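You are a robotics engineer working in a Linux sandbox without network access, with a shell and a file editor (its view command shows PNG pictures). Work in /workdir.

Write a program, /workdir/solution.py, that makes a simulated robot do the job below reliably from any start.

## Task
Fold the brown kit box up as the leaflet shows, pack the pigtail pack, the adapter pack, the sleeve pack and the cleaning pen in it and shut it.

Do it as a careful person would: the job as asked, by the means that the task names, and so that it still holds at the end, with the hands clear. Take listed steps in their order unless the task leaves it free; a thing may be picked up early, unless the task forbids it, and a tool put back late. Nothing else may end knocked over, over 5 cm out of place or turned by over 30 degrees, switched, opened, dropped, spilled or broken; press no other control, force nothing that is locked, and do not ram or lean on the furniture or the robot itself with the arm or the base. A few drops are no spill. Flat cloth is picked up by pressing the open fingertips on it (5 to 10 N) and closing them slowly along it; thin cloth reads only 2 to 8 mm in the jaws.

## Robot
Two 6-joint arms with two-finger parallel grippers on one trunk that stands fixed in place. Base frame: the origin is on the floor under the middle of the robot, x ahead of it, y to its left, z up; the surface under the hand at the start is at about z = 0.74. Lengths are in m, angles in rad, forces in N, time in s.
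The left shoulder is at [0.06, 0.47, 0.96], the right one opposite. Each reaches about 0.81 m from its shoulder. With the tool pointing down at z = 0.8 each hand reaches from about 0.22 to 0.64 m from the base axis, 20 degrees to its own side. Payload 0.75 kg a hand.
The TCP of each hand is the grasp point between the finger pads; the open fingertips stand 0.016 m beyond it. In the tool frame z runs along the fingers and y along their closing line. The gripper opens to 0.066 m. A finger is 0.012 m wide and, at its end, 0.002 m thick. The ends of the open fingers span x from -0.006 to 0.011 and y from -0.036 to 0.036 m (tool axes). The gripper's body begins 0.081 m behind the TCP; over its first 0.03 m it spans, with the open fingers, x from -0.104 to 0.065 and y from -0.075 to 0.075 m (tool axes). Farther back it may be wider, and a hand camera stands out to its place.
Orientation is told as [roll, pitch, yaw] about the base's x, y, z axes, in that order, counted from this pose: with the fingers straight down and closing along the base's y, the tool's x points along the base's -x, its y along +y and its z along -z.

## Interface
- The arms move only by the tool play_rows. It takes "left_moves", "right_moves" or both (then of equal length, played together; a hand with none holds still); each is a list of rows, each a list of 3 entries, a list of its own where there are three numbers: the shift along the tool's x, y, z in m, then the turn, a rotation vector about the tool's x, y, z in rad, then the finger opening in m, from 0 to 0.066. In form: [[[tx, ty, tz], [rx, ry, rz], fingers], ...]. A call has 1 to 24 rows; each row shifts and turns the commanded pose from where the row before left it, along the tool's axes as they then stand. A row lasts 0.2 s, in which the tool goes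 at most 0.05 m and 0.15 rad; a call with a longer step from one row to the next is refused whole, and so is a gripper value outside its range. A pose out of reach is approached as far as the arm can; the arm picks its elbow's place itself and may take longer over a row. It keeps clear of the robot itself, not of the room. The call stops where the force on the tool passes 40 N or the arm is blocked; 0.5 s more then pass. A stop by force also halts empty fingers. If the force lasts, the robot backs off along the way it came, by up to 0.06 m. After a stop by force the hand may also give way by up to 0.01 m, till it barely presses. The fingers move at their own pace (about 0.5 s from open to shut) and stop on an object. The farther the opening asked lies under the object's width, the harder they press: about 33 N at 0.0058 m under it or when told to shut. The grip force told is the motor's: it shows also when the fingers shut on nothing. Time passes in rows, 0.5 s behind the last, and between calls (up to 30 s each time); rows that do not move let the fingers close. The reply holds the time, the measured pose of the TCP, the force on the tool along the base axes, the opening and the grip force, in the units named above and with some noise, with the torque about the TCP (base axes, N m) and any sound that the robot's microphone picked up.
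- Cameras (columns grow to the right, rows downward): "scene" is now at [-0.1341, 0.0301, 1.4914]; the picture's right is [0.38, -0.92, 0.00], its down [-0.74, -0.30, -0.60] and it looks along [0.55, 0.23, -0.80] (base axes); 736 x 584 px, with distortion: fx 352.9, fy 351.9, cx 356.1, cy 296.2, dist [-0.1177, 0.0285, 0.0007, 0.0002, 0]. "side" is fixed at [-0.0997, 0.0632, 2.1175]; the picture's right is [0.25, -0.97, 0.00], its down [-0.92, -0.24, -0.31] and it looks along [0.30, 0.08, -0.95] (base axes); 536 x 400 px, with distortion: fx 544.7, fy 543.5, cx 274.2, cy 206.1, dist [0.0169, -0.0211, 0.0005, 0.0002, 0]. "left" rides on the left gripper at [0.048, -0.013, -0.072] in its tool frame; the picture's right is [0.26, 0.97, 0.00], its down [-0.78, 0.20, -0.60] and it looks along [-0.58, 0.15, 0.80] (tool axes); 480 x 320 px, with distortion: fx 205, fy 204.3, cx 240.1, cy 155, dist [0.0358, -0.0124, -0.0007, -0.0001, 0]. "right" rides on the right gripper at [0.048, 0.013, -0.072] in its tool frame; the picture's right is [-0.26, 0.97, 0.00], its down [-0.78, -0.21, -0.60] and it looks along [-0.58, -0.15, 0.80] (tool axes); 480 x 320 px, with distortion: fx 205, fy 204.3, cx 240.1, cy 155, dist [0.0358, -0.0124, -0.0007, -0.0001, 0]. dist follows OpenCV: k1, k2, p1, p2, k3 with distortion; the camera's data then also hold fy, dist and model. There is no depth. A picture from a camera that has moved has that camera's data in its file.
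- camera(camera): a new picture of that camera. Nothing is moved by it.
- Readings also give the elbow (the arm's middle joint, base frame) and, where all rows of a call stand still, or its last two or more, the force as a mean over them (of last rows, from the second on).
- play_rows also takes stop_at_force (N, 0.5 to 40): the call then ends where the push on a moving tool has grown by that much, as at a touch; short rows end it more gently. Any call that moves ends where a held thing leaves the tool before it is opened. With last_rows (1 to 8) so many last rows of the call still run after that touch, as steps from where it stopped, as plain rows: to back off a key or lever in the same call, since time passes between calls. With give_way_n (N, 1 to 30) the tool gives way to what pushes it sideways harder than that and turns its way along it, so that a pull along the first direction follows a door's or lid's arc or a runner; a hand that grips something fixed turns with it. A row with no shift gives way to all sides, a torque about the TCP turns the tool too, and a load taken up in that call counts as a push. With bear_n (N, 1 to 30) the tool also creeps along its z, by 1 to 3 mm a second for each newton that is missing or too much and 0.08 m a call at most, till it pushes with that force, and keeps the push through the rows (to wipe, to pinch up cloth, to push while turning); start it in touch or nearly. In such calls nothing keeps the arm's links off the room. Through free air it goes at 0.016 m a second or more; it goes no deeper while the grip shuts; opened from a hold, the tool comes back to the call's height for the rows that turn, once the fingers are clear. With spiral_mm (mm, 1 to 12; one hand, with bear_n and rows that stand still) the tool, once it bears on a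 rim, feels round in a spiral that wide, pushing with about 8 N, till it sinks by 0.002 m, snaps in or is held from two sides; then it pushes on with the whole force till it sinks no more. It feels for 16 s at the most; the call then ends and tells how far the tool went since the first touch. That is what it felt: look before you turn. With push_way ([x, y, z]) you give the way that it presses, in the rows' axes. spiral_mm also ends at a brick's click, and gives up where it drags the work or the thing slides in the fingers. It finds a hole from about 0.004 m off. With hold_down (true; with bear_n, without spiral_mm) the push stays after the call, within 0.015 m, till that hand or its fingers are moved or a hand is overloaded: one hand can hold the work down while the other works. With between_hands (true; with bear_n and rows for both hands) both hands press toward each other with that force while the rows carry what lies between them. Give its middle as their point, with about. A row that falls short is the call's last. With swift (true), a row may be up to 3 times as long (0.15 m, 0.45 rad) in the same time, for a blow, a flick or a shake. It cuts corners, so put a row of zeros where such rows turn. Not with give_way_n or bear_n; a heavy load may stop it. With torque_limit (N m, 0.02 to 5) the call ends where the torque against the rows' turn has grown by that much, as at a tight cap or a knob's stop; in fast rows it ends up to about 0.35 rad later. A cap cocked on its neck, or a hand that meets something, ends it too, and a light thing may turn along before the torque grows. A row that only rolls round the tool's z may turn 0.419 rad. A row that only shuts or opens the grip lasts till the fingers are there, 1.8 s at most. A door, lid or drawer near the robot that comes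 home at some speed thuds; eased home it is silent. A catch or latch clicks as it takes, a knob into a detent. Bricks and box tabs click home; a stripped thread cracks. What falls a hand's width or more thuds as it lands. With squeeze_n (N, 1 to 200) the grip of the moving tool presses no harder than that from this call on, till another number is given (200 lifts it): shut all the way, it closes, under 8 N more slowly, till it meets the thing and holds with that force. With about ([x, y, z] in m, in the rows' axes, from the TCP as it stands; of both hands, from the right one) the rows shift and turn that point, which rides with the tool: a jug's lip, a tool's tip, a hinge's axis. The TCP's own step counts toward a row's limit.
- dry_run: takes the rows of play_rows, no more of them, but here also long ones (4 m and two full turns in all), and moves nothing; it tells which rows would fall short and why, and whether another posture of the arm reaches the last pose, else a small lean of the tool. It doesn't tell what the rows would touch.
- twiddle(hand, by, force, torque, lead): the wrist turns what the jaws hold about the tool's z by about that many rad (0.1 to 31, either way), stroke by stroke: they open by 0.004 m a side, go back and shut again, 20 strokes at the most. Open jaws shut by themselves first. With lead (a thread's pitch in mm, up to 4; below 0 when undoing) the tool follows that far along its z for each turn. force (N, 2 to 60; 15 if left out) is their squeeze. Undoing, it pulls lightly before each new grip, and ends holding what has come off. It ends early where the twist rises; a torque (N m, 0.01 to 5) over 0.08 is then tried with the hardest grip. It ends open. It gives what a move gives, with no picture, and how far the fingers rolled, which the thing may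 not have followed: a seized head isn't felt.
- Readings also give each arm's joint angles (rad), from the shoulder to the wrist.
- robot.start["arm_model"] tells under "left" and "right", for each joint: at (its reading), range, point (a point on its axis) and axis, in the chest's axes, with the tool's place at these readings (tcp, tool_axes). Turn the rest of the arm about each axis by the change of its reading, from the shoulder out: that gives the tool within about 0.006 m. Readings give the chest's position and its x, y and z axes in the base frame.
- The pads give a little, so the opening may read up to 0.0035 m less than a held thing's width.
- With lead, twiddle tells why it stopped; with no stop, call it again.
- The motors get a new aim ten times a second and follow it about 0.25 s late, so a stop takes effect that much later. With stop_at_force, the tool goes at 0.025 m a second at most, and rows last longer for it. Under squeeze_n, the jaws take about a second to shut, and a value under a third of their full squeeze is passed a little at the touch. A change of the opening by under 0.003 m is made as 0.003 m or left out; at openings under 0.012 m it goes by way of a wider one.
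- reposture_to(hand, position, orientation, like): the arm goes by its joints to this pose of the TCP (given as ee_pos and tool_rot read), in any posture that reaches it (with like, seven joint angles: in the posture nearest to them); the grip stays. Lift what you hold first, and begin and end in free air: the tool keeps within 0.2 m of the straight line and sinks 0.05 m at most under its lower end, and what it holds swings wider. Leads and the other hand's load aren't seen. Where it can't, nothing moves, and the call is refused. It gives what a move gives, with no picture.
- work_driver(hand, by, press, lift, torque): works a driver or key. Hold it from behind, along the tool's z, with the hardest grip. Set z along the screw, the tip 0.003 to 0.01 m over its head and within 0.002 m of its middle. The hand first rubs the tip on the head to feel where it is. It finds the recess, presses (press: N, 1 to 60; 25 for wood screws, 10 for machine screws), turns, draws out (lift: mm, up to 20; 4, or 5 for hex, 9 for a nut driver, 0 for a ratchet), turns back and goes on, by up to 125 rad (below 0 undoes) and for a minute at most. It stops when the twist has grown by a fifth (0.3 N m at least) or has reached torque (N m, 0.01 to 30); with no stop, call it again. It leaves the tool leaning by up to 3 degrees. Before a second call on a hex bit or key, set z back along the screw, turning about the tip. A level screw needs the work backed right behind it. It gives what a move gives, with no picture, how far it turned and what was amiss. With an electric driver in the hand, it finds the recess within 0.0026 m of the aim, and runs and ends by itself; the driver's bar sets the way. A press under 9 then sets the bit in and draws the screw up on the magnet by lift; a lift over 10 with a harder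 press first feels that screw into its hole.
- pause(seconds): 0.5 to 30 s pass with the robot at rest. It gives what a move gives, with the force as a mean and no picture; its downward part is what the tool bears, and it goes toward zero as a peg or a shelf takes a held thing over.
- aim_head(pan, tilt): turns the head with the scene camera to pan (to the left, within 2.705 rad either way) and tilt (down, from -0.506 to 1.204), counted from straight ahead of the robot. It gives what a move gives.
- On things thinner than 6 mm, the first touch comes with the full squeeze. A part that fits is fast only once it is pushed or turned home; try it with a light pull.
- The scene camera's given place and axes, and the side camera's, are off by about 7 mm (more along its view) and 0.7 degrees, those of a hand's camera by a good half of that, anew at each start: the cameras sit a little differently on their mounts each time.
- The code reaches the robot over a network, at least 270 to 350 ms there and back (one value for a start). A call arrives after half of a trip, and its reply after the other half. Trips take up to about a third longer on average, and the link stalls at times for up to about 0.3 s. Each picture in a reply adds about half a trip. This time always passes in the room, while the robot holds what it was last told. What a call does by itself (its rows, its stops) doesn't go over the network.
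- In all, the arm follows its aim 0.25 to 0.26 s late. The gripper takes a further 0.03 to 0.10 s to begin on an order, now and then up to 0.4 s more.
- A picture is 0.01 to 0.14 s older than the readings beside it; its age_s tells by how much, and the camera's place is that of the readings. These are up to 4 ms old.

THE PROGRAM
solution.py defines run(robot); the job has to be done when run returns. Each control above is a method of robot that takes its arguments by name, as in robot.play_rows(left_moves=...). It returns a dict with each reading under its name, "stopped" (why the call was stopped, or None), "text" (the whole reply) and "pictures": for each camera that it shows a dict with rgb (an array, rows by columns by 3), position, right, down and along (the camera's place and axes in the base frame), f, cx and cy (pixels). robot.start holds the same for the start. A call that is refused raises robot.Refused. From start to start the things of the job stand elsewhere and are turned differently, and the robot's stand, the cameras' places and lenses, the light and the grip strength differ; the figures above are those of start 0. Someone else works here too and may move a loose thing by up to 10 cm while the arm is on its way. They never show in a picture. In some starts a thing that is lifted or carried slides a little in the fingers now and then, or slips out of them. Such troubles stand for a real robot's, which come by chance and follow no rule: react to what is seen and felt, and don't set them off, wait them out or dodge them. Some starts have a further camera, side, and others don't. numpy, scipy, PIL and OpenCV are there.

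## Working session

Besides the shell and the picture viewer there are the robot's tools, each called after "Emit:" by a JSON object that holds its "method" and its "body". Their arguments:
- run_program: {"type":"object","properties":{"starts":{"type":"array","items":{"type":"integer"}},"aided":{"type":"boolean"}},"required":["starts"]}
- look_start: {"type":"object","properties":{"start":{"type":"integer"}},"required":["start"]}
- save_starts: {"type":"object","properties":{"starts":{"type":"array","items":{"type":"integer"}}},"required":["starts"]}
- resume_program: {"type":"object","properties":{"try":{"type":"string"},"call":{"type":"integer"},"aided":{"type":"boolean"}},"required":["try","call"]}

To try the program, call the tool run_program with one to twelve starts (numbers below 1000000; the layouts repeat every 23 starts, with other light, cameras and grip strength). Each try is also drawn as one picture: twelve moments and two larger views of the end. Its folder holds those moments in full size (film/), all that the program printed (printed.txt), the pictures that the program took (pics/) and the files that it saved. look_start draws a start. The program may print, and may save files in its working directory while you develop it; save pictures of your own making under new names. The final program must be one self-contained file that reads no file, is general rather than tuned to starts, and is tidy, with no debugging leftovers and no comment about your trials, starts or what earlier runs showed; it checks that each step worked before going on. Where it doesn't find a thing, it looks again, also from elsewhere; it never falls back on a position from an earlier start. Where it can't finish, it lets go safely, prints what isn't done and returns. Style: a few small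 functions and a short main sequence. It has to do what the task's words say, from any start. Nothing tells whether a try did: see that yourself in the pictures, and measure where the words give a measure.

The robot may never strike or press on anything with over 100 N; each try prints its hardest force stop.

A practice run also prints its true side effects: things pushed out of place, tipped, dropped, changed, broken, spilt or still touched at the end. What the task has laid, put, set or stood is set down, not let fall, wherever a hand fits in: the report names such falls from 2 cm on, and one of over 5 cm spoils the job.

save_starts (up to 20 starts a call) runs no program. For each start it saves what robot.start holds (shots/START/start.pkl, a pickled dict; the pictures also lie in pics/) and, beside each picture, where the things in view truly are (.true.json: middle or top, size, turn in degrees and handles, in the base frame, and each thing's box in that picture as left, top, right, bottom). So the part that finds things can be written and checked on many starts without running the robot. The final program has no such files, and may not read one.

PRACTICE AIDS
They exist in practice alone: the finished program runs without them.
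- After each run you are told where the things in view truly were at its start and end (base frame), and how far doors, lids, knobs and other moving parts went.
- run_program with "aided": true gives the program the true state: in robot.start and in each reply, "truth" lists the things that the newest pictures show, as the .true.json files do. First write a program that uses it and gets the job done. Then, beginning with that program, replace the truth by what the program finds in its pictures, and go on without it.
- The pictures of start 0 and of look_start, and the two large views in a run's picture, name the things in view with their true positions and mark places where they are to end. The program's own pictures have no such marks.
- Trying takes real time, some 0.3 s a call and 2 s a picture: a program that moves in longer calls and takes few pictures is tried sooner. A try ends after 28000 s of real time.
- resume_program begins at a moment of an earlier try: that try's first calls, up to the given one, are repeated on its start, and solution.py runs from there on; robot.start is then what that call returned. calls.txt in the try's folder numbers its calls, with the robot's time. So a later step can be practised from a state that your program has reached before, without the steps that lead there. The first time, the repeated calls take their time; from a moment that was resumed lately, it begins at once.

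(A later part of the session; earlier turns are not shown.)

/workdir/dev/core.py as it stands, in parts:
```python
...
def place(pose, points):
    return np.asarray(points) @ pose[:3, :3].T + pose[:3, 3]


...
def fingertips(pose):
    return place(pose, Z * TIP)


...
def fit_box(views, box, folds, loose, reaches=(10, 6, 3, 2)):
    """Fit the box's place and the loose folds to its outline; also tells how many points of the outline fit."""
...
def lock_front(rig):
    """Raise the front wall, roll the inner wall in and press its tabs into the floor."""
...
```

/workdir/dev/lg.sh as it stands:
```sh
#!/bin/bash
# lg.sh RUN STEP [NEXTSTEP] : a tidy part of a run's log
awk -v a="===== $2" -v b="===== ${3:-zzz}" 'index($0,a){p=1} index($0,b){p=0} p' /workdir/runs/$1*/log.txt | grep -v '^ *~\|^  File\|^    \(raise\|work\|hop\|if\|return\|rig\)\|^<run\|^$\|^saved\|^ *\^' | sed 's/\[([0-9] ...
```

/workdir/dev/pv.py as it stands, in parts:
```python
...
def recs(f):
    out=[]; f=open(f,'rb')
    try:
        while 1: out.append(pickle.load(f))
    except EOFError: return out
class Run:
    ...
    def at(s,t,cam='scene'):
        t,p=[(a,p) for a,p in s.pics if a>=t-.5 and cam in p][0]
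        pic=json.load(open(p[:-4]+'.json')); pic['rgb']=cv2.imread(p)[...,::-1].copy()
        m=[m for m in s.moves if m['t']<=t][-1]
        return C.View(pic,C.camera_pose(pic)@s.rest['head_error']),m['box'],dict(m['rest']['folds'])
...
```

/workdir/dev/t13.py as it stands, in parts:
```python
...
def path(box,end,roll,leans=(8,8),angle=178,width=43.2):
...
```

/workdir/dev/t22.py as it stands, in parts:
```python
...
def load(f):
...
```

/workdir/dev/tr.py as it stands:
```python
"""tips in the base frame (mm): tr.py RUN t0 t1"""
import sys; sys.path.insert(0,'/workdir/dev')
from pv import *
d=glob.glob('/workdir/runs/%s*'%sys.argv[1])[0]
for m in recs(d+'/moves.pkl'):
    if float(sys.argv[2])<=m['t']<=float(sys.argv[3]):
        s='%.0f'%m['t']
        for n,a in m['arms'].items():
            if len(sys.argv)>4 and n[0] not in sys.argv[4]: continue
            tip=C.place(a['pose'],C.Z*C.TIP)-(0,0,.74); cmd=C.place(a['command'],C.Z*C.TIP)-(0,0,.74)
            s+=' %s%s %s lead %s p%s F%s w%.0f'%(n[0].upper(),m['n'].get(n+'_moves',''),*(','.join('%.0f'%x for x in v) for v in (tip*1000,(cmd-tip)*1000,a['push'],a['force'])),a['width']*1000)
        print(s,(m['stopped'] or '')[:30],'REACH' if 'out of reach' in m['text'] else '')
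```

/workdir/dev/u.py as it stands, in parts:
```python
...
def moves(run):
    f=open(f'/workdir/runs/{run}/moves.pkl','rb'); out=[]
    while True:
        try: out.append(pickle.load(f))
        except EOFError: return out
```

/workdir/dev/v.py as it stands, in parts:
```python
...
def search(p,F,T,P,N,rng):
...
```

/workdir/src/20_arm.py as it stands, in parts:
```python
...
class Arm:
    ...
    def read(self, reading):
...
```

```bash
cd /workdir; for s in 162 164 169 170 172 163 166 167 168 171 174; do echo "== $s $(awk '/===== near_side/{p=1} /===== crease/{p=0} p' runs/122_start$s/log.txt | grep -B3 -A6 -m1 ' set ' | grep 'located\|upright\|folded' | cut -c1-32,33-62 | sed 's/ *\[[^]]*\] \[\([^]]*\)\] F/ [\1] F/; s/{}.*//' | tr -s ' ' | tr '\n' '|') $(dev/lg.sh 122_start$s fold_ears crease | grep -m1 located | cut -c1-30)"; done; cd dev; python3 - <<'E'
from pv import *
for s in (162,164,169,170,172,163,166,167,168,171,174):
    R=Run('122_start%d'%s); out=[]
    for step in ('fold_ears','crease','lock_front'):
        try: t=pickle.load(open(R.d+'/%s.pkl'%step,'rb'))['rest']['reply']['time_s']
        except Exception: continue
        v,box,folds=R.at(t)
        fits=[C.fit_box([v],box,{**folds,'near side':a,'far side':b},['near side','far side']) for a in (45,65) for b in (45,65)]
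        b,f,n=max(fits,key=lambda f:f[2]); out.append('%s near %.0f far %.0f (%d)'%(step[:5],f['near side'],f['far side'],n))
    print(s,*out,sep=' | ')
E
```

```text
== 162 located [0.395 0.2 ] 2.3 | 283 upright gf 1.0 [-16 0 40] F [ 8 -4 4] | 284 folded gf 0.7 [-28 0 33] F [ 6 -4 6] w| located [0.397 0.205] 2.0 {}  
== 164 located [0.4 0.195] -1.3 | 264 upright gf 1.8 [-15 0 39] F [10 -5 2] | 266 folded gf 1.4 [-25 1 33] F [ 9 -5 6] w| located [0.395 0.203] -2.5 {} 
== 169 located [0.405 0.198] -2.4 | 295 upright gf 1.5 [-19 3 41] F [ 7 -4 4] | 296 folded gf 0.8 [-31 3 34] F [ 6 -3 4] w| located [0.411 0.201] -3.9 {} 
== 170 located [0.406 0.197] -0.6 | 267 upright gf 2.3 [-15 2 39] F [ 9 -5 2] | 269 folded gf 1.9 [-25 2 33] F [ 8 -4 3] w| located [0.398 0.206] -1.7 {} 
== 172 located [0.397 0.197] -0.6 | 283 upright gf 1.8 [-18 0 39] F [ 9 -4 2] | 285 folded gf 2.0 [-29 0 33] F [ 8 -4 4] w| located [0.396 0.204] -3.1 {} 
== 163 located [0.398 0.201] -0.2 | 339 upright gf 1.5 [-19 3 42] F [ 7 -4 3] | 341 folded gf 1.4 [-30 3 35] F [ 7 -3 5] w| located [0.415 0.202] -2.2 {} 
== 166 located [0.406 0.195] 0.8 | 370 upright gf 1.4 [-18 4 42] F [ 9 -4 4] | 372 folded gf 1.2 [-29 4 36] F [ 6 -2 5] w| located [0.408 0.204] -3.6 {} 
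== 167 located [0.401 0.197] -1.7 | 343 upright gf 2.1 [-14 2 41] F [ 8 -5 3] | 344 folded gf 0.5 [-26 3 35] F [ 7 -3 6] w| located [0.41 0.2 ] -3.8 {}  
== 168 located [0.404 0.197] -0.5 | 291 upright gf 1.3 [-14 2 41] F [ 7 -5 5] | 293 folded gf 1.0 [-26 3 35] F [ 7 -5 5] w| located [0.412 0.2  ] -3.4 {} 
== 171 located [0.406 0.197] -2.2 | 321 upright gf 1.9 [-17 4 42] F [ 7 -3 4] | 322 folded gf 1.5 [-28 4 36] F [ 7 -2 6] w| located [0.419 0.201] -5.3 {} 
== 174 located [0.392 0.196] -4.0 | 418 upright gf 1.0 [-14 5 41] F [ 7 -4 4] | 419 folded gf 1.3 [-26 5 35] F [ 7 -3 5] w| located [0.396 0.201] -4.4 {} 
162 | fold_ near 51 far 67 (283) | creas near 65 far 67 (351) | lock_ near 63 far 67 (184)
164 | fold_ near 51 far 65 (307) | creas near 63 far 66 (371) | lock_ near 64 far 66 (194)
169 | fold_ near 63 far 65 (274) | creas near 64 far 66 (342) | lock_ near 63 far 61 (177)
170 | fold_ near 45 far 65 (291) | creas near 64 far 68 (325) | lock_ near 63 far 68 (171)
172 | fold_ near 61 far 64 (283) | creas near 66 far 64 (371) | lock_ near 65 far 61 (212)
163 | fold_ near 57 far 55 (284)
166 | fold_ near 60 far 61 (296) | creas near 54 far 66 (369) | lock_ near 55 far 61 (190)
167 | fold_ near 59 far 51 (275) | creas near 60 far 61 (367) | lock_ near 59 far 61 (200)
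168 | fold_ near 65 far 63 (277) | creas near 63 far 65 (376) | lock_ near 63 far 67 (223)
171 | fold_ near 56 far 67 (273) | creas near 54 far 68 (371) | lock_ near 53 far 47 (187)
174 | fold_ near 64 far 61 (270) | creas near 65 far 61 (348) | lock_ near 64 far 46 (185)
```

```bash
cd /workdir; dev/lg.sh 122_start168 lock_front | grep -v '^station' | head -22; python3 dev/tr.py 122_start168 $(grep -m1 pinned runs/122_start168/log.txt | awk '{print $1-14, $1+14}'); cat dev/at.py | head -30
```

```text
===== lock_front
located [0.369 0.191] -0.5 {}  
   pressed left 20 5.9 [ 2.2 -0.3 23.9]
located [0.369 0.191] -0.4 {'front wall': 0}  
located [0.369 0.191] -0.5 {}  
 554 seated gf 3.8 shift -8.2  [47 -9  3] [ -2 -10  33] F [ 7  1 -4] w57.2 
 557 lifted gf 2.1  [ 23 -19  35] [-26 -20  64] F [11 -6 -1] w56.7 
 560 set  [95  0 10] [46  0 38] F [ 3 -2  2] w56.2 
located [0.371 0.189] 0.0 {'front wall': 14}  
 572 raised  [-22 -91  43] [-22 -73  72] F [ -4 -11   4] w33.8 
 574 pinned gf 6.8  [-21 -89  47] [-21 -81  60] F [ 1  2 14] w14.6 
FAILED lock the front wall the near side is not between the fingers 
located [0.414 0.205] -14.3 {}  
located [0.414 0.204] -14.2 {}  
   pressed left 20 10.1 [-0.2  2.  29.4]
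   lag left 2
located [0.363 0.191] -16.0 {}  
located [0.363 0.191] -16.0 {'front wall': 57}  
located [0.363 0.191] -16.1 {'front wall': 57}  
 637 raised  [-19 -92  44] [-19 -74  74] F [  0 -11   3] w34.6 
 639 pinned gf 7.0  [-18 -94  47] [-18 -86  59] F [-1  2 16] w14.8 
FAILED lock the front wall the near side is not between the fingers 
560 L 371,202,4 lead -39,-9,-19 p-0,-7,-18 F3,6,22 w0 R11 353,29,24 lead -0,-6,-4 p0,0,0 F-2,-3,2 w56  
561 L 371,202,4 lead -39,-9,-19 p-0,-7,-18 F4,7,22 w0 R3 353,30,102 lead 3,-1,15 p0,0,0 F-1,1,-5 w56  
563 L 371,202,4 lead -39,-9,-19 p-0,-7,-18 F4,7,22 w0 R3 355,1,101 lead 4,2,17 p0,0,0 F6,7,-4 w0  
565 L 371,202,4 lead -39,-9,-19 p-0,-7,-18 F4,7,21 w0 R5 354,1,21 lead 9,4,8 p0,0,0 F-4,-4,4 w0  
572 L 371,202,4 lead -39,-9,-19 p-0,-7,-18 F4,6,21 w0 R21 349,107,57 lead -4,10,12 p-0,4,0 F-4,-11,4 w34  
574 L 371,202,4 lead -39,-9,-19 p-0,-7,-18 F4,7,20 w0 R6 350,105,54 lead 6,-12,-19 p-0,2,-9 F1,2,14 w15  
577 L10 371,201,15 lead -14,-4,1 p0,0,0 F3,-3,-6 w0 R 350,104,54 lead 6,-12,-19 p-0,2,-9 F1,2,14 w15  
578 L2 370,202,84 lead -9,-3,2 p0,0,0 F0,0,-5 w0 R 350,104,53 lead 6,-12,-19 p-0,2,-9 F0,1,14 w15  
581 L13 280,220,84 lead -8,2,-4 p0,0,0 F3,-3,-1 w66 R 350,104,53 lead 6,-12,-19 p-0,2,-9 F-2,0,15 w15  
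583 L4 272,221,20 lead -5,0,-5 p0,0,0 F-5,0,8 w66 R 358,100,52 lead -2,-7,-17 p-0,2,-9 F2,-0,14 w14  
584 L4 277,222,20 lead -8,-1,-4 p0,0,0 F-4,3,3 w0 R 364,95,49 lead -8,-3,-15 p-0,2,-9 F3,0,13 w14  
586 L3 278,222,20 lead -8,-1,-4 p0,0,0 F-3,2,2 w0 R 364,95,49 lead -8,-3,-15 p-0,2,-9 F2,1,13 w14  
588 L5 283,226,90 lead -3,-1,2 p0,0,0 F0,1,-5 w0 R 364,95,49 lead -8,-3,-15 p-0,2,-9 F3,0,13 w14  
"""at.py RUN ncols time:cam ... : saved pictures by time; scene pictures are cropped about the box"""
from pv import *
from u import grid
ims=[]; runs={}
run=sys.argv[1]
for a in sys.argv[3:]:
    if ':' not in a: run=a; continue
    r=runs.setdefault(run,None) or Run(run); runs[run]=r
    t,cam=a.split(':'); cam=dict(s='scene',l='left',r='right',w='scene')[cam]
    v,b,f=r.at(float(t),cam); im=v.rgb[...,::-1].copy()
    if a[-1]=='s':
        c=v.project(C.place(b,(0,-.05,.04))); h=int(.21*v.focus[0]); x,y=np.maximum(c.astype(int)-(h,h*2//3),0)
        im=cv2.resize(im[y:y+h*4//3,x:x+2*h],(480,320),interpolation=cv2.INTER_CUBIC)
    im=np.clip(255*(im/255)**.7,0,255).astype(np.uint8); cv2.putText(im,a,(4,14),0,.5,(0,255,255)); ims.append(im)
cv2.imwrite('a.png',grid(ims,int(sys.argv[2])))
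```

```bash
cd /workdir/dev; cat > t26.py <<'E'
"""the pinches of the sides"""
import sys
from pv import *
for p in sys.argv[1:]:
  for d in sorted(glob.glob('/workdir/runs/%s*'%p)):
    if not os.path.exists(d+'/lock_front.pkl'): continue
    t0=pickle.load(open(d+'/lock_front.pkl','rb'))['rest']['reply']['time_s']; M=[m for m in recs(d+'/moves.pkl') if t0<m['t']<t0+330]; out=[]
    for a,b,c in zip(M,M[1:],M[2:]):
        L=[m['arms']['left'] for m in (a,b,c)]; R=[m['arms']['right'] for m in (a,b,c)]
        if L[1]['grip']>.06 and L[2]['grip']==0 and R[2]['push'].any() and C.fingertips(L[2]['pose'])[2]<.78 and 'left_moves' in c['n']:
            inv=np.linalg.inv(c['box']); tip=lambda s:C.place(inv,C.fingertips(s['pose']))*1000
            out.append('L%s R%s F%s w%.1f'%(*('/'.join('%.0f'%tip(s)[0] for s in S) for S in (L,R)),L[1]['force'].round().astype(int),L[2]['width']*1000))
    print(d[-12:],*out[:2],sep=' | ')
E
python3 t26.py 118_start14 121 122
```

```text
118_start140 | L-92/-92/-92 R-20/-20/-19 F[ 1 -2  3] w2.0 | L90/91/92 R-19/-19/-19 F[1 0 2] w2.0
118_start141 | L-91/-93/-93 R-22/-22/-21 F[ 2 -1  3] w1.8 | L90/91/92 R-21/-21/-21 F[ 2 -1  3] w1.8
118_start143 | L-91/-93/-94 R-20/-20/-19 F[ 2 -1  2] w2.0 | L90/91/91 R-19/-19/-19 F[ 1 -1  2] w2.3
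118_start144 | L-92/-93/-94 R-19/-19/-17 F[ 2 -1  4] w2.1 | L90/90/90 R-17/-17/-17 F[ 2 -1  3] w2.1
118_start145 | L-93/-93/-94 R-21/-21/-21 F[1 0 4] w1.9 | L90/91/90 R-21/-21/-20 F[ 1 -1  3] w2.0
118_start146 | L-90/-90/-92 R-21/-21/-19 F[ 1 -1  2] w2.0 | L92/92/92 R-19/-19/-19 F[ 0 -1  3] w2.0
118_start147 | L-90/-91/-93 R-22/-22/-21 F[1 0 3] w1.9 | L92/91/91 R-21/-21/-21 F[ 2 -1  3] w1.9
118_start148 | L-92/-92/-94 R-21/-21/-20 F[ 1 -1  4] w1.8 | L91/90/91 R-20/-20/-19 F[1 0 3] w2.1
118_start149 | L-92/-94/-95 R-21/-21/-19 F[ 3 -1  3] w1.9 | L90/91/90 R-19/-19/-18 F[ 0 -1  3] w1.9
121_start153 | L-91/-91/-94 R-16/-16/-16 F[1 0 4] w1.9 | L91/92/91 R-16/-16/-16 F[2 0 3] w1.9
121_start154 | L-91/-92/-94 R-17/-17/-16 F[ 1 -2  4] w1.8 | L93/92/92 R-16/-16/-15 F[0 0 2] w2.1
121_start155 | L-91/-93/-93 R-20/-20/-19 F[0 0 4] w2.0 | L92/91/91 R-19/-19/-19 F[ 1 -1  3] w2.0
121_start156 | L-92/-93/-95 R-19/-19/-19 F[ 2 -1  3] w2.0 | L91/91/91 R-19/-19/-18 F[0 1 4] w2.0
121_start157 | L-91/-93/-94 R-20/-20/-19 F[ 1 -1  3] w1.9 | L89/89/90 R-20/-20/-19 F[1 0 3] w2.1
121_start158 | L-93/-94/-95 R-20/-20/-19 F[ 1 -1  3] w2.0 | L90/91/90 R-19/-19/-19 F[1 0 3] w2.0
121_start159 | L-89/-90/-93 R-20/-20/-19 F[ 2 -1  4] w2.1 | L92/92/92 R-19/-19/-19 F[2 0 3] w2.2
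121_start160 | L-91/-92/-94 R-19/-19/-18 F[ 1 -1  3] w1.9 | L91/91/90 R-18/-18/-18 F[1 0 3] w1.9
121_start161 | L-92/-92/-94 R-20/-20/-20 F[0 1 4] w1.9 | L92/93/92 R-20/-20/-19 F[1 0 3] w2.4
121_start173 | L-90/-90/-93 R-19/-19/-18 F[ 1 -1  3] w1.8 | L89/92/91 R-18/-18/-17 F[1 0 3] w2.0
122_start162 | L-90/-92/-94 R-16/-16/-16 F[ 1 -1  3] w1.9 | L92/91/90 R-16/-16/-16 F[1 0 4] w2.2
122_start164 | L-93/-93/-94 R-22/-22/-21 F[ 2 -1  4] w2.0 | L87/90/91 R-21/-21/-20 F[ 2 -1  3] w2.2
122_start166 | L-91/-99/-96 R-17/-14/-10 F[-5  1  6] w13.4 | L-91/-92/-92 R-12/-12/-12 F[ 1 -1  4] w0.0
122_start167 | L-90/-90/-91 R-17/-17/-17 F[ 2 -1  5] w0.0 | L-91/-91/-92 R-18/-17/-17 F[1 0 5] w0.0
122_start168 | L-91/-99/-94 R-21/-13/-7 F[-5  0  8] w0.0 | L-90/-89/-91 R-18/-18/-18 F[1 0 5] w0.0
122_start169 | L-91/-92/-94 R-21/-21/-20 F[1 1 4] w1.9 | L91/92/91 R-20/-20/-19 F[ 1 -1  2] w2.2
122_start170 | L-92/-92/-94 R-20/-20/-19 F[ 1 -1  3] w1.9 | L89/90/91 R-19/-19/-19 F[1 0 3] w1.9
122_start171 | L-90/-91/-91 R-21/-21/-21 F[ 1 -1  5] w0.0 | L-90/-90/-91 R-22/-22/-22 F[ 0 -1  5] w0.0
122_start172 | L-93/-94/-95 R-20/-20/-18 F[ 2 -2  2] w2.0 | L91/92/92 R-18/-18/-17 F[ 2 -1  3] w2.0
122_start174 | L-90/-99/-94 R-14/-6/1 F[-5  3  8] w0.0 | L-89/-90/-90 R-14/-14/-14 F[ 2 -2  4] w0.0
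122_start211 | L-94/-93/-94 R-19/-19/-18 F[ 0 -1  4] w1.8 | L93/94/93 R-18/-18/-18 F[ 1 -2  3] w1.8
```

```bash
cd /workdir/dev; cat > t27.py <<'E'
"""the holder's tip (x in the box's frame, force z) through the last lift and the push of a side"""
import sys,re
from pv import *
step=sys.argv[1]
for p in sys.argv[2:]:
  for d in sorted(glob.glob('/workdir/runs/%s*'%p)):
    log=open(d+'/log.txt').read().split('===== '+step)
    if len(log)<2: continue
    log=log[1].split('=====')[0]; T=[]
    for tag in ('seated','lifted','set','upright','folded'):
        f=re.findall(r'(\d+) %s (.*)'%tag,log)
        if f: T.append((float(f[-1][0]),re.search(r'\[(0\.\d+) (-?0\.\d+) (-?\d+)',f[-1][1]),re.search(r'[LR]s=(\d+)',f[-1][1])))
    M=recs(d+'/moves.pkl'); out=[]
    for t,b,a in T:
        m=min(M,key=lambda m:abs(m['t']-t)); s=m['arms']['right']
        out.append('%.0f,F%.0f/%.0f%s'%(C.place(np.linalg.inv(m['box']),C.fingertips(s['pose']))[0]*1000,s['force'][0],s['force'][2],' b%s'%b.group(1)[2:] if b else ''))
    print(d[-12:],'lead %.0f'%((s['command']-s['pose'])[0,3]*1000),*out,T and T[-1][2] and T[-1][2].group(1),sep=' | ')
E
python3 t27.py near_side 121_start15 122; echo; python3 t27.py far_side 122_start16
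```

```text
121_start153 | lead -81 | -7,F10/23 b393 | -7,F10/25 b394 | -7,F9/24 b394 | -7,F9/25 b393 | -7,F10/24 b393 | 132
121_start154 | lead -56 | -5,F11/20 b405 | -5,F10/22 b407 | -5,F9/22 b407 | -5,F9/23 b407 | -5,F9/21 b407 | 124
121_start155 | lead -66 | -3,F6/23 b404 | -3,F6/23 b404 | -4,F6/23 b404 | -4,F8/23 b404 | -4,F5/22 b404 | 131
121_start156 | lead -59 | -0,F9/20 b387 | -0,F8/22 b388 | -0,F8/22 b388 | -0,F9/21 b388 | -1,F9/21 b388 | 130
121_start157 | lead -76 | 0,F11/23 b390 | 0,F9/25 b390 | 0,F8/26 b390 | -0,F8/24 b390 | -0,F8/25 b390 | 131
121_start158 | lead -64 | -5,F10/23 b401 | -5,F9/23 b405 | -6,F8/23 b405 | -6,F8/23 b405 | -6,F8/22 b405 | 132
121_start159 | lead -82 | -2,F12/23 b399 | -2,F11/24 b399 | -3,F9/24 b399 | -3,F11/24 b399 | -3,F11/24 b399 | 132
122_start162 | lead -47 | -3,F9/24 | -3,F8/25 | -3,F9/25 | -3,F8/25 | -3,F8/25 | None
122_start163 | lead -61 | 1,F12/20 | 2,F10/22 | 1,F10/22 | 1,F9/22 | 1,F9/24 | None
122_start164 | lead -67 | -6,F12/24 | -6,F10/24 | -6,F10/24 | -6,F10/24 | -6,F10/24 | None
122_start166 | lead -74 | -3,F11/20 | -3,F10/22 | -3,F8/23 | -4,F9/21 | -4,F9/22 | None
122_start167 | lead -59 | -4,F7/22 | -3,F6/24 | -3,F6/24 | -3,F7/23 | -3,F6/23 | None
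122_start168 | lead -57 | -6,F10/20 | -6,F2/24 | -6,F4/24 | -6,F4/25 | -6,F4/24 | None
122_start169 | lead -62 | -6,F13/21 | -6,F10/24 | -6,F11/24 | -6,F10/23 | -6,F12/23 | None
122_start170 | lead -80 | -6,F8/22 | -6,F9/25 | -6,F8/24 | -7,F8/23 | -7,F9/23 | None
122_start171 | lead -58 | -6,F7/24 | -4,F7/26 | -4,F7/26 | -4,F8/25 | -4,F8/26 | None
122_start172 | lead -78 | -0,F8/25 | 0,F8/25 | 0,F8/26 | -0,F8/24 | -0,F8/26 | None
122_start174 | lead -58 | -2,F6/22 | -2,F5/24 | -2,F5/23 | -2,F6/22 | -2,F7/23 | None
122_start211 | lead 7 | -95,F-6/-2 | -81,F-6/-1 | -123,F-2/3 | -49,F-6/1 | -38,F-7/3 | None

122_start162 | lead 47 | -5,F-11/26 | -5,F-10/26 | -5,F-9/25 | -4,F-11/25 | -4,F-10/25 | None
122_start163 | lead 11 | -4,F-3/16 | -4,F-3/17 | -4,F-4/16 | -4,F-2/16 | -4,F-4/16 | None
122_start164 | lead 42 | -7,F-10/25 | -7,F-10/24 | -7,F-10/23 | -7,F-10/24 | -7,F-9/24 | None
122_start166 | lead 31 | -5,F-11/26 | -5,F-10/24 | -5,F-10/24 | -4,F-10/24 | -4,F-9/24 | None
122_start167 | lead 33 | -5,F-10/24 | -5,F-9/25 | -5,F-8/25 | -5,F-8/25 | -5,F-8/25 | None
122_start168 | lead 39 | -5,F-11/24 | -5,F-11/24 | -5,F-10/24 | -5,F-10/24 | -5,F-10/24 | None
122_start169 | lead 33 | -8,F-10/25 | -8,F-10/25 | -8,F-10/25 | -8,F-10/22 | -7,F-11/25 | None
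```

```bash
cd /workdir; declare -A pk=([162]=131.5 [163]=119.2 [164]=131.7 [166]=118.1 [167]=122.8 [168]=123.1 [169]=130.9 [170]=131.6 [171]=117.6 [172]=131.4 [174]=128.8); for s in 162 164 169 170 172 174 167 168 163 166 171; do echo "$s ${pk[$s]} $(dev/lg.sh 122_start$s near_side fold_ears | grep -c seated) $(dev/lg.sh 122_start$s near_side fold_ears | grep -B2 ' set ' | sed 's/ *\[[^]]*\] \[\([^]]*\)\] F/ [\1] F/' | tr -s ' ' | cut -c5-60 | tr '\n' '|')"; done; for s in 153 154 155 156 157 158; do echo "$s $(dev/lg.sh 121_start$s near_side fold_ears | grep -A2 -B2 ' set ' | sed 's/\[0\.[^]]*\]//; s/ *\[[^]]*\] \[\([^]]*\)\] F.*/ [\1]/' | tr -s ' ' | cut -c5-60 | tr '\n' '|')"; done; grep -h 'calib\|offset\|fit' runs/122_start16[46]/log.txt | cut -c1-200 | head; sed -n '/^def calibrate/,$p' src/40_blank.py
```

```text
162 131.5 2  seated gf 8.8 shift -0.5 [53 0 -2] F [17 -4 -2] w59.1 | lifted gf 3.1 [34 0 36] F [ 7 -1 -6] w57.2 | set [63 1 13] F [-1 1 3] w56.4 |
164 131.7 2  seated gf 9.2 shift -0.5 [53 1 0] F [18 -1 2] w60.7 | lifted gf 3.5 [34 0 36] F [ 8 -2 -4] w57.9 | set [62 0 12] F [-1 1 2] w56.4 |
169 130.9 3  seated gf 9.0 shift -4.6 [49 1 1] F [17 -2 0] w58.8 | lifted gf 3.8 [31 1 36] F [ 9 -3 -3] w57.0 | set [65 3 12] F [0 0 2] w55.9 |
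170 131.6 2  seated gf 10.3 shift 0.0 [54 1 -1] F [17 -2 1] w59.2 | lifted gf 2.8 [33 0 36] F [ 6 -1 -4] w56.8 | set [62 1 13] F [-1 1 3] w56.3 |
172 131.4 1  seated gf 11.0 shift 0.0 [55 0 -1] F [20 -2 9] w59.8 | lifted gf 5.9 [39 -4 34] F [13 -6 -1] w57.8 | set [60 0 12] F [-2 2 4] w55.8 |
174 128.8 4  seated gf 8.3 shift -0.8 [52 4 0] F [19 -5 -1] w58.4 | lifted gf 1.4 [34 3 37] F [ 5 0 -7] w56.8 | set [62 -2 10] F [ 4 -4 2] w56.1 |
167 122.8 3  seated gf 10.1 shift -0.6 [52 -1 1] F [19 -5 6] w58.7 | lifted gf 2.9 [36 -5 35] F [ 8 -4 -7] w56.7 | set [66 1 11] F [ 1 -1 3] w55.6 |
168 123.1 3  seated gf 8.0 shift -1.9 [51 -2 0] F [17 -4 0] w58.8 | lifted gf 2.6 [33 -3 35] F [ 5 -1 -7] w56.9 | set [65 0 12] F [-1 1 3] w56.2 |
163 119.2 2  seated gf 7.6 shift -6.6 [46 1 0] F [14 -1 0] w58.5 | lifted gf 3.1 [26 -2 36] F [ 7 -2 -6] w57.1 | set [61 0 13] F [-1 1 4] w56.0 |
166 118.1 4  seated gf 8.1 shift -5.2 [48 1 0] F [15 -2 -3] w58.2 | lifted gf 3.3 [26 -3 37] F [ 7 -2 -5] w57.0 | set [62 1 12] F [-1 0 4] w56.0 |
171 117.6 3  seated gf 8.0 shift -5.8 [47 -1 1] F [19 -6 1] w58.9 | lifted gf 3.7 [27 -2 36] F [ 7 -3 -5] w57.4 | set [63 1 12] F [-1 0 3] w55.9 |
153  seated gf 9.8 shift -0.3 [53 1 0]| lifted gf 3.2 Ls=52 [35 0 36]| set Ls=24 [63 0 12]| upright gf 1.5 Ls=116 [-15 1 40]| folded gf 2.3 Ls=132 [-25 1 34]|
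154  seated gf 8.5 shift -4.4 [49 2 0]| lifted gf 4.8 Ls=42 [34 0 34]| set Ls=17 [63 1 12]| upright gf 1.5 Ls=108 [-18 3 41]| folded gf 0.8 Ls=124 [-28 3 35]|
155  seated gf 9.8 shift -3.0 [50 1 0]| lifted gf 1.9 Ls=64 [23 0 38]| set Ls=31 [62 1 13]| upright gf 1.7 Ls=114 [-16 2 40]| folded gf 2.1 Ls=131 [-27 2 34]|
156  seated gf 8.2 shift -2.1 [51 0 0]| lifted gf 3.6 Ls=50 [33 -1 37]| set Ls=23 [63 -2 11]| upright gf 1.4 Ls=112 [-16 0 40]| folded gf 1.4 Ls=130 [-27 0 34]|
157  seated gf 10.0 shift -1.4 [52 0 -1]| lifted gf 4.3 Ls=50 [35 -1 36]| set Ls=22 [62 1 13]| upright gf 1.1 Ls=115 [-17 1 40]| folded gf 1.4 Ls=131 [-27 1 34]|
158  seated gf 10.4 shift -0.4 [53 -1 0]| lifted gf 3.5 Ls=53 [31 -3 37]| set Ls=24 [62 0 12]| upright gf 2.0 Ls=115 [-18 1 40]| folded gf 0.4 Ls=132 [-29 1 34]|
calibration [300, 157, 176, 179, 144, 136, 154, 180, 203, 269, 233, 134, 135] rms 0.56 2.3
calibration [300, 157, 176, 179, 144, 136, 153, 180, 203, 269, 233, 136, 135] rms 0.56 2.3
calibration [300, 157, 176, 179, 144, 136, 153, 180, 203, 269, 233, 136, 135] rms 0.56 2.3
calibration [320, 222, 220, 158, 140, 173, 146, 271, 142, 331, 230, 228, 134] rms 0.59 1.9
calibration [320, 222, 220, 158, 140, 173, 145, 271, 142, 331, 230, 228, 134] rms 0.6 2.2
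calibration [320, 222, 220, 158, 141, 173, 145, 271, 142, 331, 230, 228, 134] rms 0.6 2.2
def calibrate(rig, head, views):
    """Fit the joints' offsets, the cameras' mounts and the blank's place to pictures of the blank. Tells whether they fit."""
    tips = {arm: finger_corners([v for v in views if v.arm is arm]) for arm in rig.arms}
    first = {arm: next(v for v in views if v.arm is arm) for arm in rig.arms}
    spread = np.r_[[1] * 3, [0.012] * 3, 0.005, 0.005, 0.01, np.tile(np.r_[[0.05] * 6, [0.006] * 3, 0.002, 0.002, 0.005], 2)]

    def unpack(x):
        parts = {arm: (p[:6], arm.mount @ nudge(p[6:])) for arm, p in zip(rig.arms, x[9:].reshape(2, 12))}
        return rig.box @ frame(turn(Z * x[2]), (x[0], x[1], 0)), nudge(x[3:9]), parts

    def cameras(x):
        box, head_error, parts = unpack(x)
        poses = [head.pose @ head_error] + [v.arm.chain(v.q + parts[v.arm][0])[0] @ parts[v.arm][1] for v in views]
        return [np.linalg.solve(box, pose) for pose in poses]

    def residuals(x):
        parts = unpack(x)[2]
        return np.concatenate([weight @ between(pose, camera) for (pose, weight), camera in zip(fits, cameras(x))]
                              + [2 * (first[a].project(FINGER_CORNERS, parts[a][1]) - tips[a]).ravel() for a in rig.arms]
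                              + [x / spread])

    x = np.zeros(len(spread))
    turns = [nudge(np.radians([a, b, c, 0, 0, 0])) for a in np.arange(-9, 9.1, 1.5) for b in np.arange(-9, 9.1, 1.5) for c in range(-8, 9, 4)]
    for attempt in range(3):
        fits, counts = [], []
        for view, pose in zip([head] + views, cameras(x)):
            if attempt == 0 and view.arm:
                pose = max((pose @ t for t in turns), key=lambda p: rim_score(view, p))
            pose, information, count = fit_camera(view, pose, (12, 8, 5, 3, 2) if attempt < 2 else (5, 3, 2))
            play = np.repeat([0.005, 0.0015] if view.arm else [0.0005, 0.0005], 3)
            fits.append((pose, np.linalg.inv(np.linalg.cholesky(np.linalg.inv(information) + np.diag(play ** 2)))))
            counts.append(count)
        fit = least_squares(residuals, x, x_scale=np.minimum(spread, 0.02), loss="cauchy" if attempt else "soft_l1", f_scale=2.5, max_nfev=25)
        x = fit.x
        debug("calibration", counts, "rms", np.sqrt(np.mean(fit.fun ** 2)).round(2), np.abs(fit.fun).max().round(1))
    debug(x[3:9].round(4), x[9:].reshape(2, 12).round(4))
    if np.std(fit.fun) > 2 or min(np.median([n for n, v in zip(counts[1:], views) if v.arm is arm]) for arm in rig.arms) < 80:
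        return False
    rig.box, rig.head_error, parts = unpack(x)
    for arm, (offset, mount) in parts.items():
        arm.offset, arm.mount = offset, mount
    return True
```

```bash
cd /workdir/dev; cat > t28.py <<'E'
"""fold reached against the shift felt at the last seat"""
import sys,re,glob,numpy as np
for step,key in (('far_side','Rs'),('near_side','Ls'),('fold_flap','Fl')):
  D=[]
  for p in sys.argv[1:]:
    for d in sorted(glob.glob('/workdir/runs/%s*'%p)):
      log=open(d+'/log.txt').read().split('===== '+step)
      if len(log)<2: continue
      log=log[1].split('=====')[0]
      s=re.findall(r'seated gf \S+ shift (\S+)',log); a=re.findall(r'folded .*%s=(\d+)'%key,log)
      if s and a: D.append((float(s[-1]),float(a[-1])))
  D=np.array(sorted(D)); print(step,len(D),np.polyfit(*D.T,1).round(1),'sd',D[:,1].std().round(1),(D[:,1]-np.polyval(np.polyfit(*D.T,1),D[:,0])).std().round(1),' '.join('%.0f:%.0f'%tuple(r) for r in D))
E
python3 t28.py 11[4-9] 12[01]; ./lg.sh 122_start163 far_side near_side | tail -12; ./lg.sh 122_start163 fold_ears | grep -v '^station' | head -30
```

```text
located [0.35  0.186] 3.9 {}  
station 0.345 0.195 [0.345 0.195] 4.0 0.032
   lag right 8
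located [0.346 0.192] 3.8 {}  
station 0.345 0.195 [0.345 0.195] 4.0 0.032
located [0.367 0.182] 5.4 {}  
 203 seated gf 7.0 shift -5.9  [47  1  0] [-11   1   6] F [14  2  8] w58.0 
 206 lifted gf 2.3  [25  4 32] [-31   4  39] F [14 -4 -5] w56.6 
 208 set  [62 -1 12] [ 7  0 16] F [ 1 -1  4] w55.7 
 215 upright gf 2.1  [-17  -1  42] [-73  -1  49] F [ 9 -5 -2] w56.6 
 217 folded gf 1.8  [-26  -1  37] [-82  -1  44] F [10 -4  0] w56.3 
 224 far side  [-105  167  318] [-72 212 318] F [ 4 -3  3] w55.7 
===== fold_ears
located [0.415 0.202] -2.2 {}  
located [0.415 0.202] -2.2 {}  
   pressed right 16 10.0 [ 3.1  4.4 16.7]
   lag right -3
located [0.379 0.192] -7.0 {}  
located [0.379 0.192] -7.2 {}  
   pressed left 14 9.0 [-2.3  1.1 22.2]
   lag right -2
   lag left 3
located [0.372 0.198] -3.5 {}  
   lag right 2
located [0.364 0.193] -4.9 {}  
located [0.364 0.194] -4.9 {}  
   pressed left 14 9.0 [ 0.9  0.8 18.8]
   lag right 6
   lag left 3
located [0.362 0.2  ] -1.0 {}  
located [0.362 0.199] -1.0 {}  
 430 ear  [-48 -76  48] [-94 -70  46] F [ 5 -4  9] w47.0 
located [0.388 0.191] -7.5 {}  
 444 ear  [ 69 -76  38] [114 -69  39] F [ 5 -4 -4] w46.2 
located [0.388 0.191] -7.4 {}  
   pressed left 14 9.0 [-2.   0.4 23.8]
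   lag right -9
   lag left 0
located [0.363 0.199] -3.2 {}  
located [0.363 0.199] -3.1 {}  
   pressed right 16 10.0 [ 1.1  2.  16.1]
located [0.363 0.199] -3.2 {}  Traceback (most recent call last):
  File "/workdir/dev/t28.py", line 7, in <module>
    log=open(d+'/log.txt').read().split('===== '+step)
        ~~~~^^^^^^^^^^^^^^
FileNotFoundError: [Errno 2] No such file or directory: '/workdir/runs/117_start4/log.txt'
```

```bash
cd /workdir/dev; python3 t28.py 11[0-689] 12[01]; ./lg.sh 122_start163 far_side near_side | grep -v '^station' | head -12;  python3 tr.py 122_start163 186 219 r | head -14; python3 tr.py 122_start163 415 432
```

```text
far_side 66 [ -0.2 123. ] sd 2.8 2.8 -9:124 -9:124 -9:124 -9:124 -9:124 -9:125 -9:126 -8:123 -8:125 -8:126 -8:126 -8:123 -8:124 -8:125 -8:125 -8:126 -8:127 -8:126 -8:124 -8:126 -7:125 -7:125 -7:125 -7:116 -7:124 -7:121 -7:126 -7:123 -7:125 -7:126 -7:123 -6:125 -6:124 -6:126 -6:124 -6:124 -6:124 -6:125 -6:127 -6:127 -6:114 -6:126 -6:126 -6:127 -6:125 -6:125 -6:126 -5:126 -5:125 -5:127 -5:121 -5:126 -5:124 -5:126 -5:130 -5:125 -5:116 -4:121 -4:123 -4:129 -4:123 -4:125 -3:128 -3:124 -2:122 -2:116
near_side 62 [  0.9 133.3] sd 2.4 2.0 -5:133 -4:124 -4:131 -4:131 -4:128 -4:133 -3:130 -3:128 -3:131 -3:131 -3:132 -2:132 -2:130 -2:130 -2:132 -2:133 -2:134 -1:131 -1:131 -1:134 -1:130 -1:123 -1:132 -1:130 -1:132 -1:133 -1:135 -0:132 -0:132 -0:133 -0:134 -0:134 -0:132 -0:132 -0:132 0:131 0:131 0:131 0:132 0:132 0:133 0:133 0:133 0:133 0:134 0:134 0:134 0:134 0:134 0:134 0:134 0:134 0:134 0:135 0:135 0:135 0:135 0:135 0:135 0:135 0:135 0:136
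fold_flap 51 [  1.3 115.8] sd 4.3 2.9 -10:95 -10:115 -9:100 -8:98 -4:112 -3:115 -3:114 -2:115 -2:115 -2:117 -2:113 -2:114 -2:116 -2:113 -2:114 -2:111 -2:113 -2:114 -2:111 -2:117 -2:114 -1:115 -1:111 -1:115 -1:114 -1:113 -1:113 -1:113 -1:112 -1:115 -1:115 -1:114 -1:115 -1:116 -1:113 -1:114 -0:114 -0:115 -0:117 -0:116 -0:114 -0:115 -0:116 0:113 0:114 0:114 0:115 0:115 0:116 0:118 0:119
===== far_side
located [0.348 0.189] 1.0 {}  
   pressed right 20 12.0 [ 4.8  8.3 23.7]
located [0.35  0.185] 0.9 {}  
 180 seated gf 8.5 shift -2.0  [51  4  0] [-7  4  6] F [17  0  5] w58.5 
 183 lifted gf 0.1  [ 16 -12  33] [-39 -10  39] F [ 9 -7 -5] w55.7 
located [0.35  0.186] 3.9 {}  
   lag right 8
located [0.346 0.192] 3.8 {}  
located [0.367 0.182] 5.4 {}  
 203 seated gf 7.0 shift -5.9  [47  1  0] [-11   1   6] F [14  2  8] w58.0 
 206 lifted gf 2.3  [25  4 32] [-31   4  39] F [14 -4 -5] w56.6 
187 R 350,111,1 lead 31,-43,-45 p7,0,-20 F-9,2,25 w0  
190 R6 349,114,1 lead -47,-1,-45 p-1,2,-20 F-4,-17,27 w0  
191 R4 345,118,1 lead -20,-11,-28 p0,0,-20 F7,12,11 w0  
194 R4 368,106,2 lead 18,-22,-22 p7,0,-20 F-6,-1,13 w0  
195 R2 371,105,1 lead 11,-26,-31 p7,0,-24 F-1,6,15 w0  
197 R 371,105,1 lead 11,-26,-31 p7,0,-24 F-2,6,14 w0  
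198 R 371,105,1 lead 11,-26,-31 p7,0,-24 F-2,6,15 w0  
200 R 371,105,1 lead 11,-26,-31 p7,0,-24 F-1,6,14 w0  
203 R 371,105,1 lead 11,-26,-31 p7,0,-24 F-3,3,16 w0  
206 R 370,105,1 lead 12,-25,-31 p7,0,-24 F-3,3,17 w0  
208 R 370,105,1 lead 12,-25,-31 p7,0,-24 F-4,3,16 w0  
214 R 371,104,1 lead 11,-25,-31 p7,0,-24 F-3,4,15 w0  
215 R 371,104,1 lead 11,-25,-31 p7,0,-24 F-2,3,16 w0  
217 R 371,104,1 lead 11,-25,-31 p7,0,-24 F-4,3,16 w0  
417 L11 265,360,323 lead -5,-1,5 p0,0,0 F2,-0,-3 w0 R 350,13,2 lead -10,-9,-20 p0,0,-18 F4,6,7 w0  
419 L1 265,361,324 lead -5,-1,4 p0,0,0 F2,0,-4 w0 R 350,13,2 lead -10,-9,-20 p0,0,-18 F4,6,7 w0  
422 L10 232,112,87 lead 0,-3,-1 p0,0,0 F-2,4,2 w66 R 350,13,2 lead -10,-9,-20 p0,0,-18 F3,6,7 w0  
424 L5 223,109,19 lead 7,5,-5 p0,0,0 F-4,1,8 w66 R 355,9,2 lead -15,-4,-20 p0,0,-18 F3,2,6 w0  
430 L23 290,128,47 lead -11,3,-6 p0,0,0 F5,-4,9 w47 R 358,6,2 lead -18,-2,-20 p0,0,-18 F3,-0,8 w0  
```

```bash
cd /workdir; cat > dev/sum.sh <<'E'
#!/bin/bash
for p in "$@"; do for f in /workdir/runs/${p}*/log.txt; do printf "%s" $(echo $f | sed 's/.*runs.//; s/_start/:/; s/.log.txt//'); awk '/=====/{if($2!~/survey|clear|place/)printf " %s:", substr($2,1,6)} /lifted gf/{printf "%s", ($4>0.6?"+":"-")} /FAILED/{printf "F"} /STOP/{printf "S"} /out of step/{printf "O"}' $f; echo; done; done
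E
chmod +x dev/sum.sh; dev/sum.sh 121_start15 121_start16[01] 122 | cut -c1-190; for s in 171 166; do dev/lg.sh 122_start$s near_side fold_ears | grep -v '^station' | sed 's/ *\[[^]]*\] \[\([^]]*\)\] F/ [\1] F/' | tr -s ' ' | tail -24 | cut -c1-60 | paste - - -; echo; done
```

```text
121:153 far_si:-+ near_s:-S--+ fold_e: crease:SS+ lock_f:S+ pack: fold_f:+ far_wi:-+ near_w:-S+ lift_l: shut:
121:154 far_si:-+ near_s:-S-+ fold_e: crease:++ lock_f:+ pack:FFFF
121:155 far_si:-+ near_s:--+ fold_e: crease:SSS-+ lock_f:+ pack: fold_f:+ far_wi:-+ near_w:S--+ lift_l: shut:
121:156 far_si:-+ near_s:F-S+ fold_e: crease:+ lock_f:+ pack: fold_f:+ far_wi:-+ near_w:-+ lift_l: shut:
121:157 far_si:-+ near_s:--+ fold_e: crease:S-S-+ lock_f:+ pack: fold_f:-+ far_wi:-+ near_w:-S-S+ lift_l: shut:
121:158 far_si:-+ near_s:-+ fold_e: crease:+S+ lock_f:+ pack: fold_f:+ far_wi:SF---+ near_w:SFSSFSF-F
121:159 far_si:-+ near_s:-+ fold_e: crease:+ lock_f:+SF pack: fold_f:-+ far_wi:-+ near_w:-S+ lift_l: shut:
121:160 far_si:-+ near_s:S+ fold_e: crease:S+ lock_f:+ pack: fold_f:+ far_wi:-+ near_w:S-S--+ lift_l: shut:
121:161 far_si:-+ near_s:-+ fold_e: crease:S+ lock_f:SSF+ pack: fold_f:+ far_wi:-+ near_w:S--+ lift_l: shut:
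122:162 far_si:-+ near_s:-+ fold_e: crease:SS-SS-S-+S++ lock_f:+ pack:S fold_f:--+ far_wi:-+ near_w:-+ lift_l: shut:
122:163 far_si:-+ near_s:SF-S+ fold_e:FSFFF
122:164 far_si:-+ near_s:-+ fold_e: crease:S-S+ lock_f:+ pack: fold_f:+ far_wi:-+ near_w:+ lift_l: shut:
122:166 far_si:-+ near_s:-FF--+ fold_e: crease:S-S+ lock_f:+FFFF
122:167 far_si:-+ near_s:-S-+ fold_e: crease:-+ lock_f:+FFFF
122:168 far_si:-+ near_s:-S-+ fold_e: crease:S+ lock_f:+FFFF
122:169 far_si:-+ near_s:-S-+ fold_e: crease:SS-+ lock_f:+ pack: fold_f:-+ far_wi:-+ near_w:S-F-+ lift_l: shut:
122:170 far_si:-+ near_s:-+ fold_e: crease:-+ lock_f:+ pack: fold_f:+ far_wi:-+ near_w:S-O-+ lift_l: shut:
122:171 far_si:-+ near_s:--+ fold_e:SSF crease:S+ lock_f:+FFFF
122:172 far_si:-+ near_s:SF+ fold_e: crease:S+ lock_f:+ pack: fold_f:-+ far_wi:+ near_w:+ lift_l: shut:
122:174 far_si:-+ near_s:-S--S+ fold_e: crease:S+ lock_f:+FFFF
122:211SF far_si:-+ near_s:-S-+ fold_e:FF crease:+ lock_f:+ pack:SFFFF
 lag right 21	located [0.395 0.193] 5.2 {} 	located [0.395 0.193] 5.1 {} 
 pressed left 14 9.0 [-3. 2.7 25.7]	 lag right 0	 lag left 2
located [0.408 0.195] 1.1 {} 	located [0.383 0.204] -0.4 {} 	 265 seated gf 0.1 shift -10.0 [24 -2 5] F [ 1 -2 0] w55.5 
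 268 lifted gf 0.1 [11 -2 39] F [ 0 0 -6] w55.5 	located [0.382 0.204] -0.5 {} 	 lag right 14
located [0.403 0.202] -0.0 {} 	located [0.399 0.2 ] -0.1 {} 	 290 seated gf 8.2 shift -3.7 [49 -1 1] F [17 -7 1] w58.5 
 293 lifted gf 0.1 [16 -2 40] F [ 0 -1 -6] w55.9 	located [0.406 0.197] -2.2 {} 	located [0.406 0.197] -2.2 {} 
 309 seated gf 8.0 shift -5.8 [47 -1 1] F [19 -6 1] w58.9 	 312 lifted gf 3.7 [27 -2 36] F [ 7 -3 -5] w57.4 	 314 set [63 1 12] F [-1 0 3] w55.9 
 321 upright gf 1.9 [-17 4 42] F [ 7 -3 4] w56.6 	 322 folded gf 1.5 [-28 4 36] F [ 7 -2 6] w56.2 	 330 near side [-138 181 322] F [ 1 -1 -3] w55.9 

 lag right 4	 lag left 3	located [0.419 0.195] 3.3 {} 
located [0.421 0.2 ] 3.2 {} 	FAILED raise the near side the right hand does not reach [0.	located [0.421 0.2 ] 3.2 {} 
 pressed right 20 9.8 [ 9.1 17. 24.6]	 lag right 1	located [0.409 0.192] 1.6 {} 
located [0.406 0.193] 1.6 {} 	 321 seated gf 8.4 shift 0.0 [53 5 0] F [18 -2 -3] w58.2 	 324 lifted gf 0.1 [19 -2 41] F [ 1 1 -6] w55.7 
located [0.406 0.194] 1.4 {} 	located [0.406 0.194] 1.4 {} 	 340 seated gf 10.4 shift 0.0 [53 2 0] F [19 -4 2] w58.9 
 342 lifted gf 0.1 [20 -1 40] F [ 0 0 -5] w56.0 	located [0.406 0.195] 0.8 {} 	located [0.406 0.195] 0.8 {} 
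 358 seated gf 8.1 shift -5.2 [48 1 0] F [15 -2 -3] w58.2 	 361 lifted gf 3.3 [26 -3 37] F [ 7 -2 -5] w57.0 	 363 set [62 1 12] F [-1 0 4] w56.0 
 370 upright gf 1.4 [-18 4 42] F [ 9 -4 4] w56.3 	 372 folded gf 1.2 [-29 4 36] F [ 6 -2 5] w56.3 	 379 near side [-128 192 321] F [ 0 -1 -4] w56.0 
```

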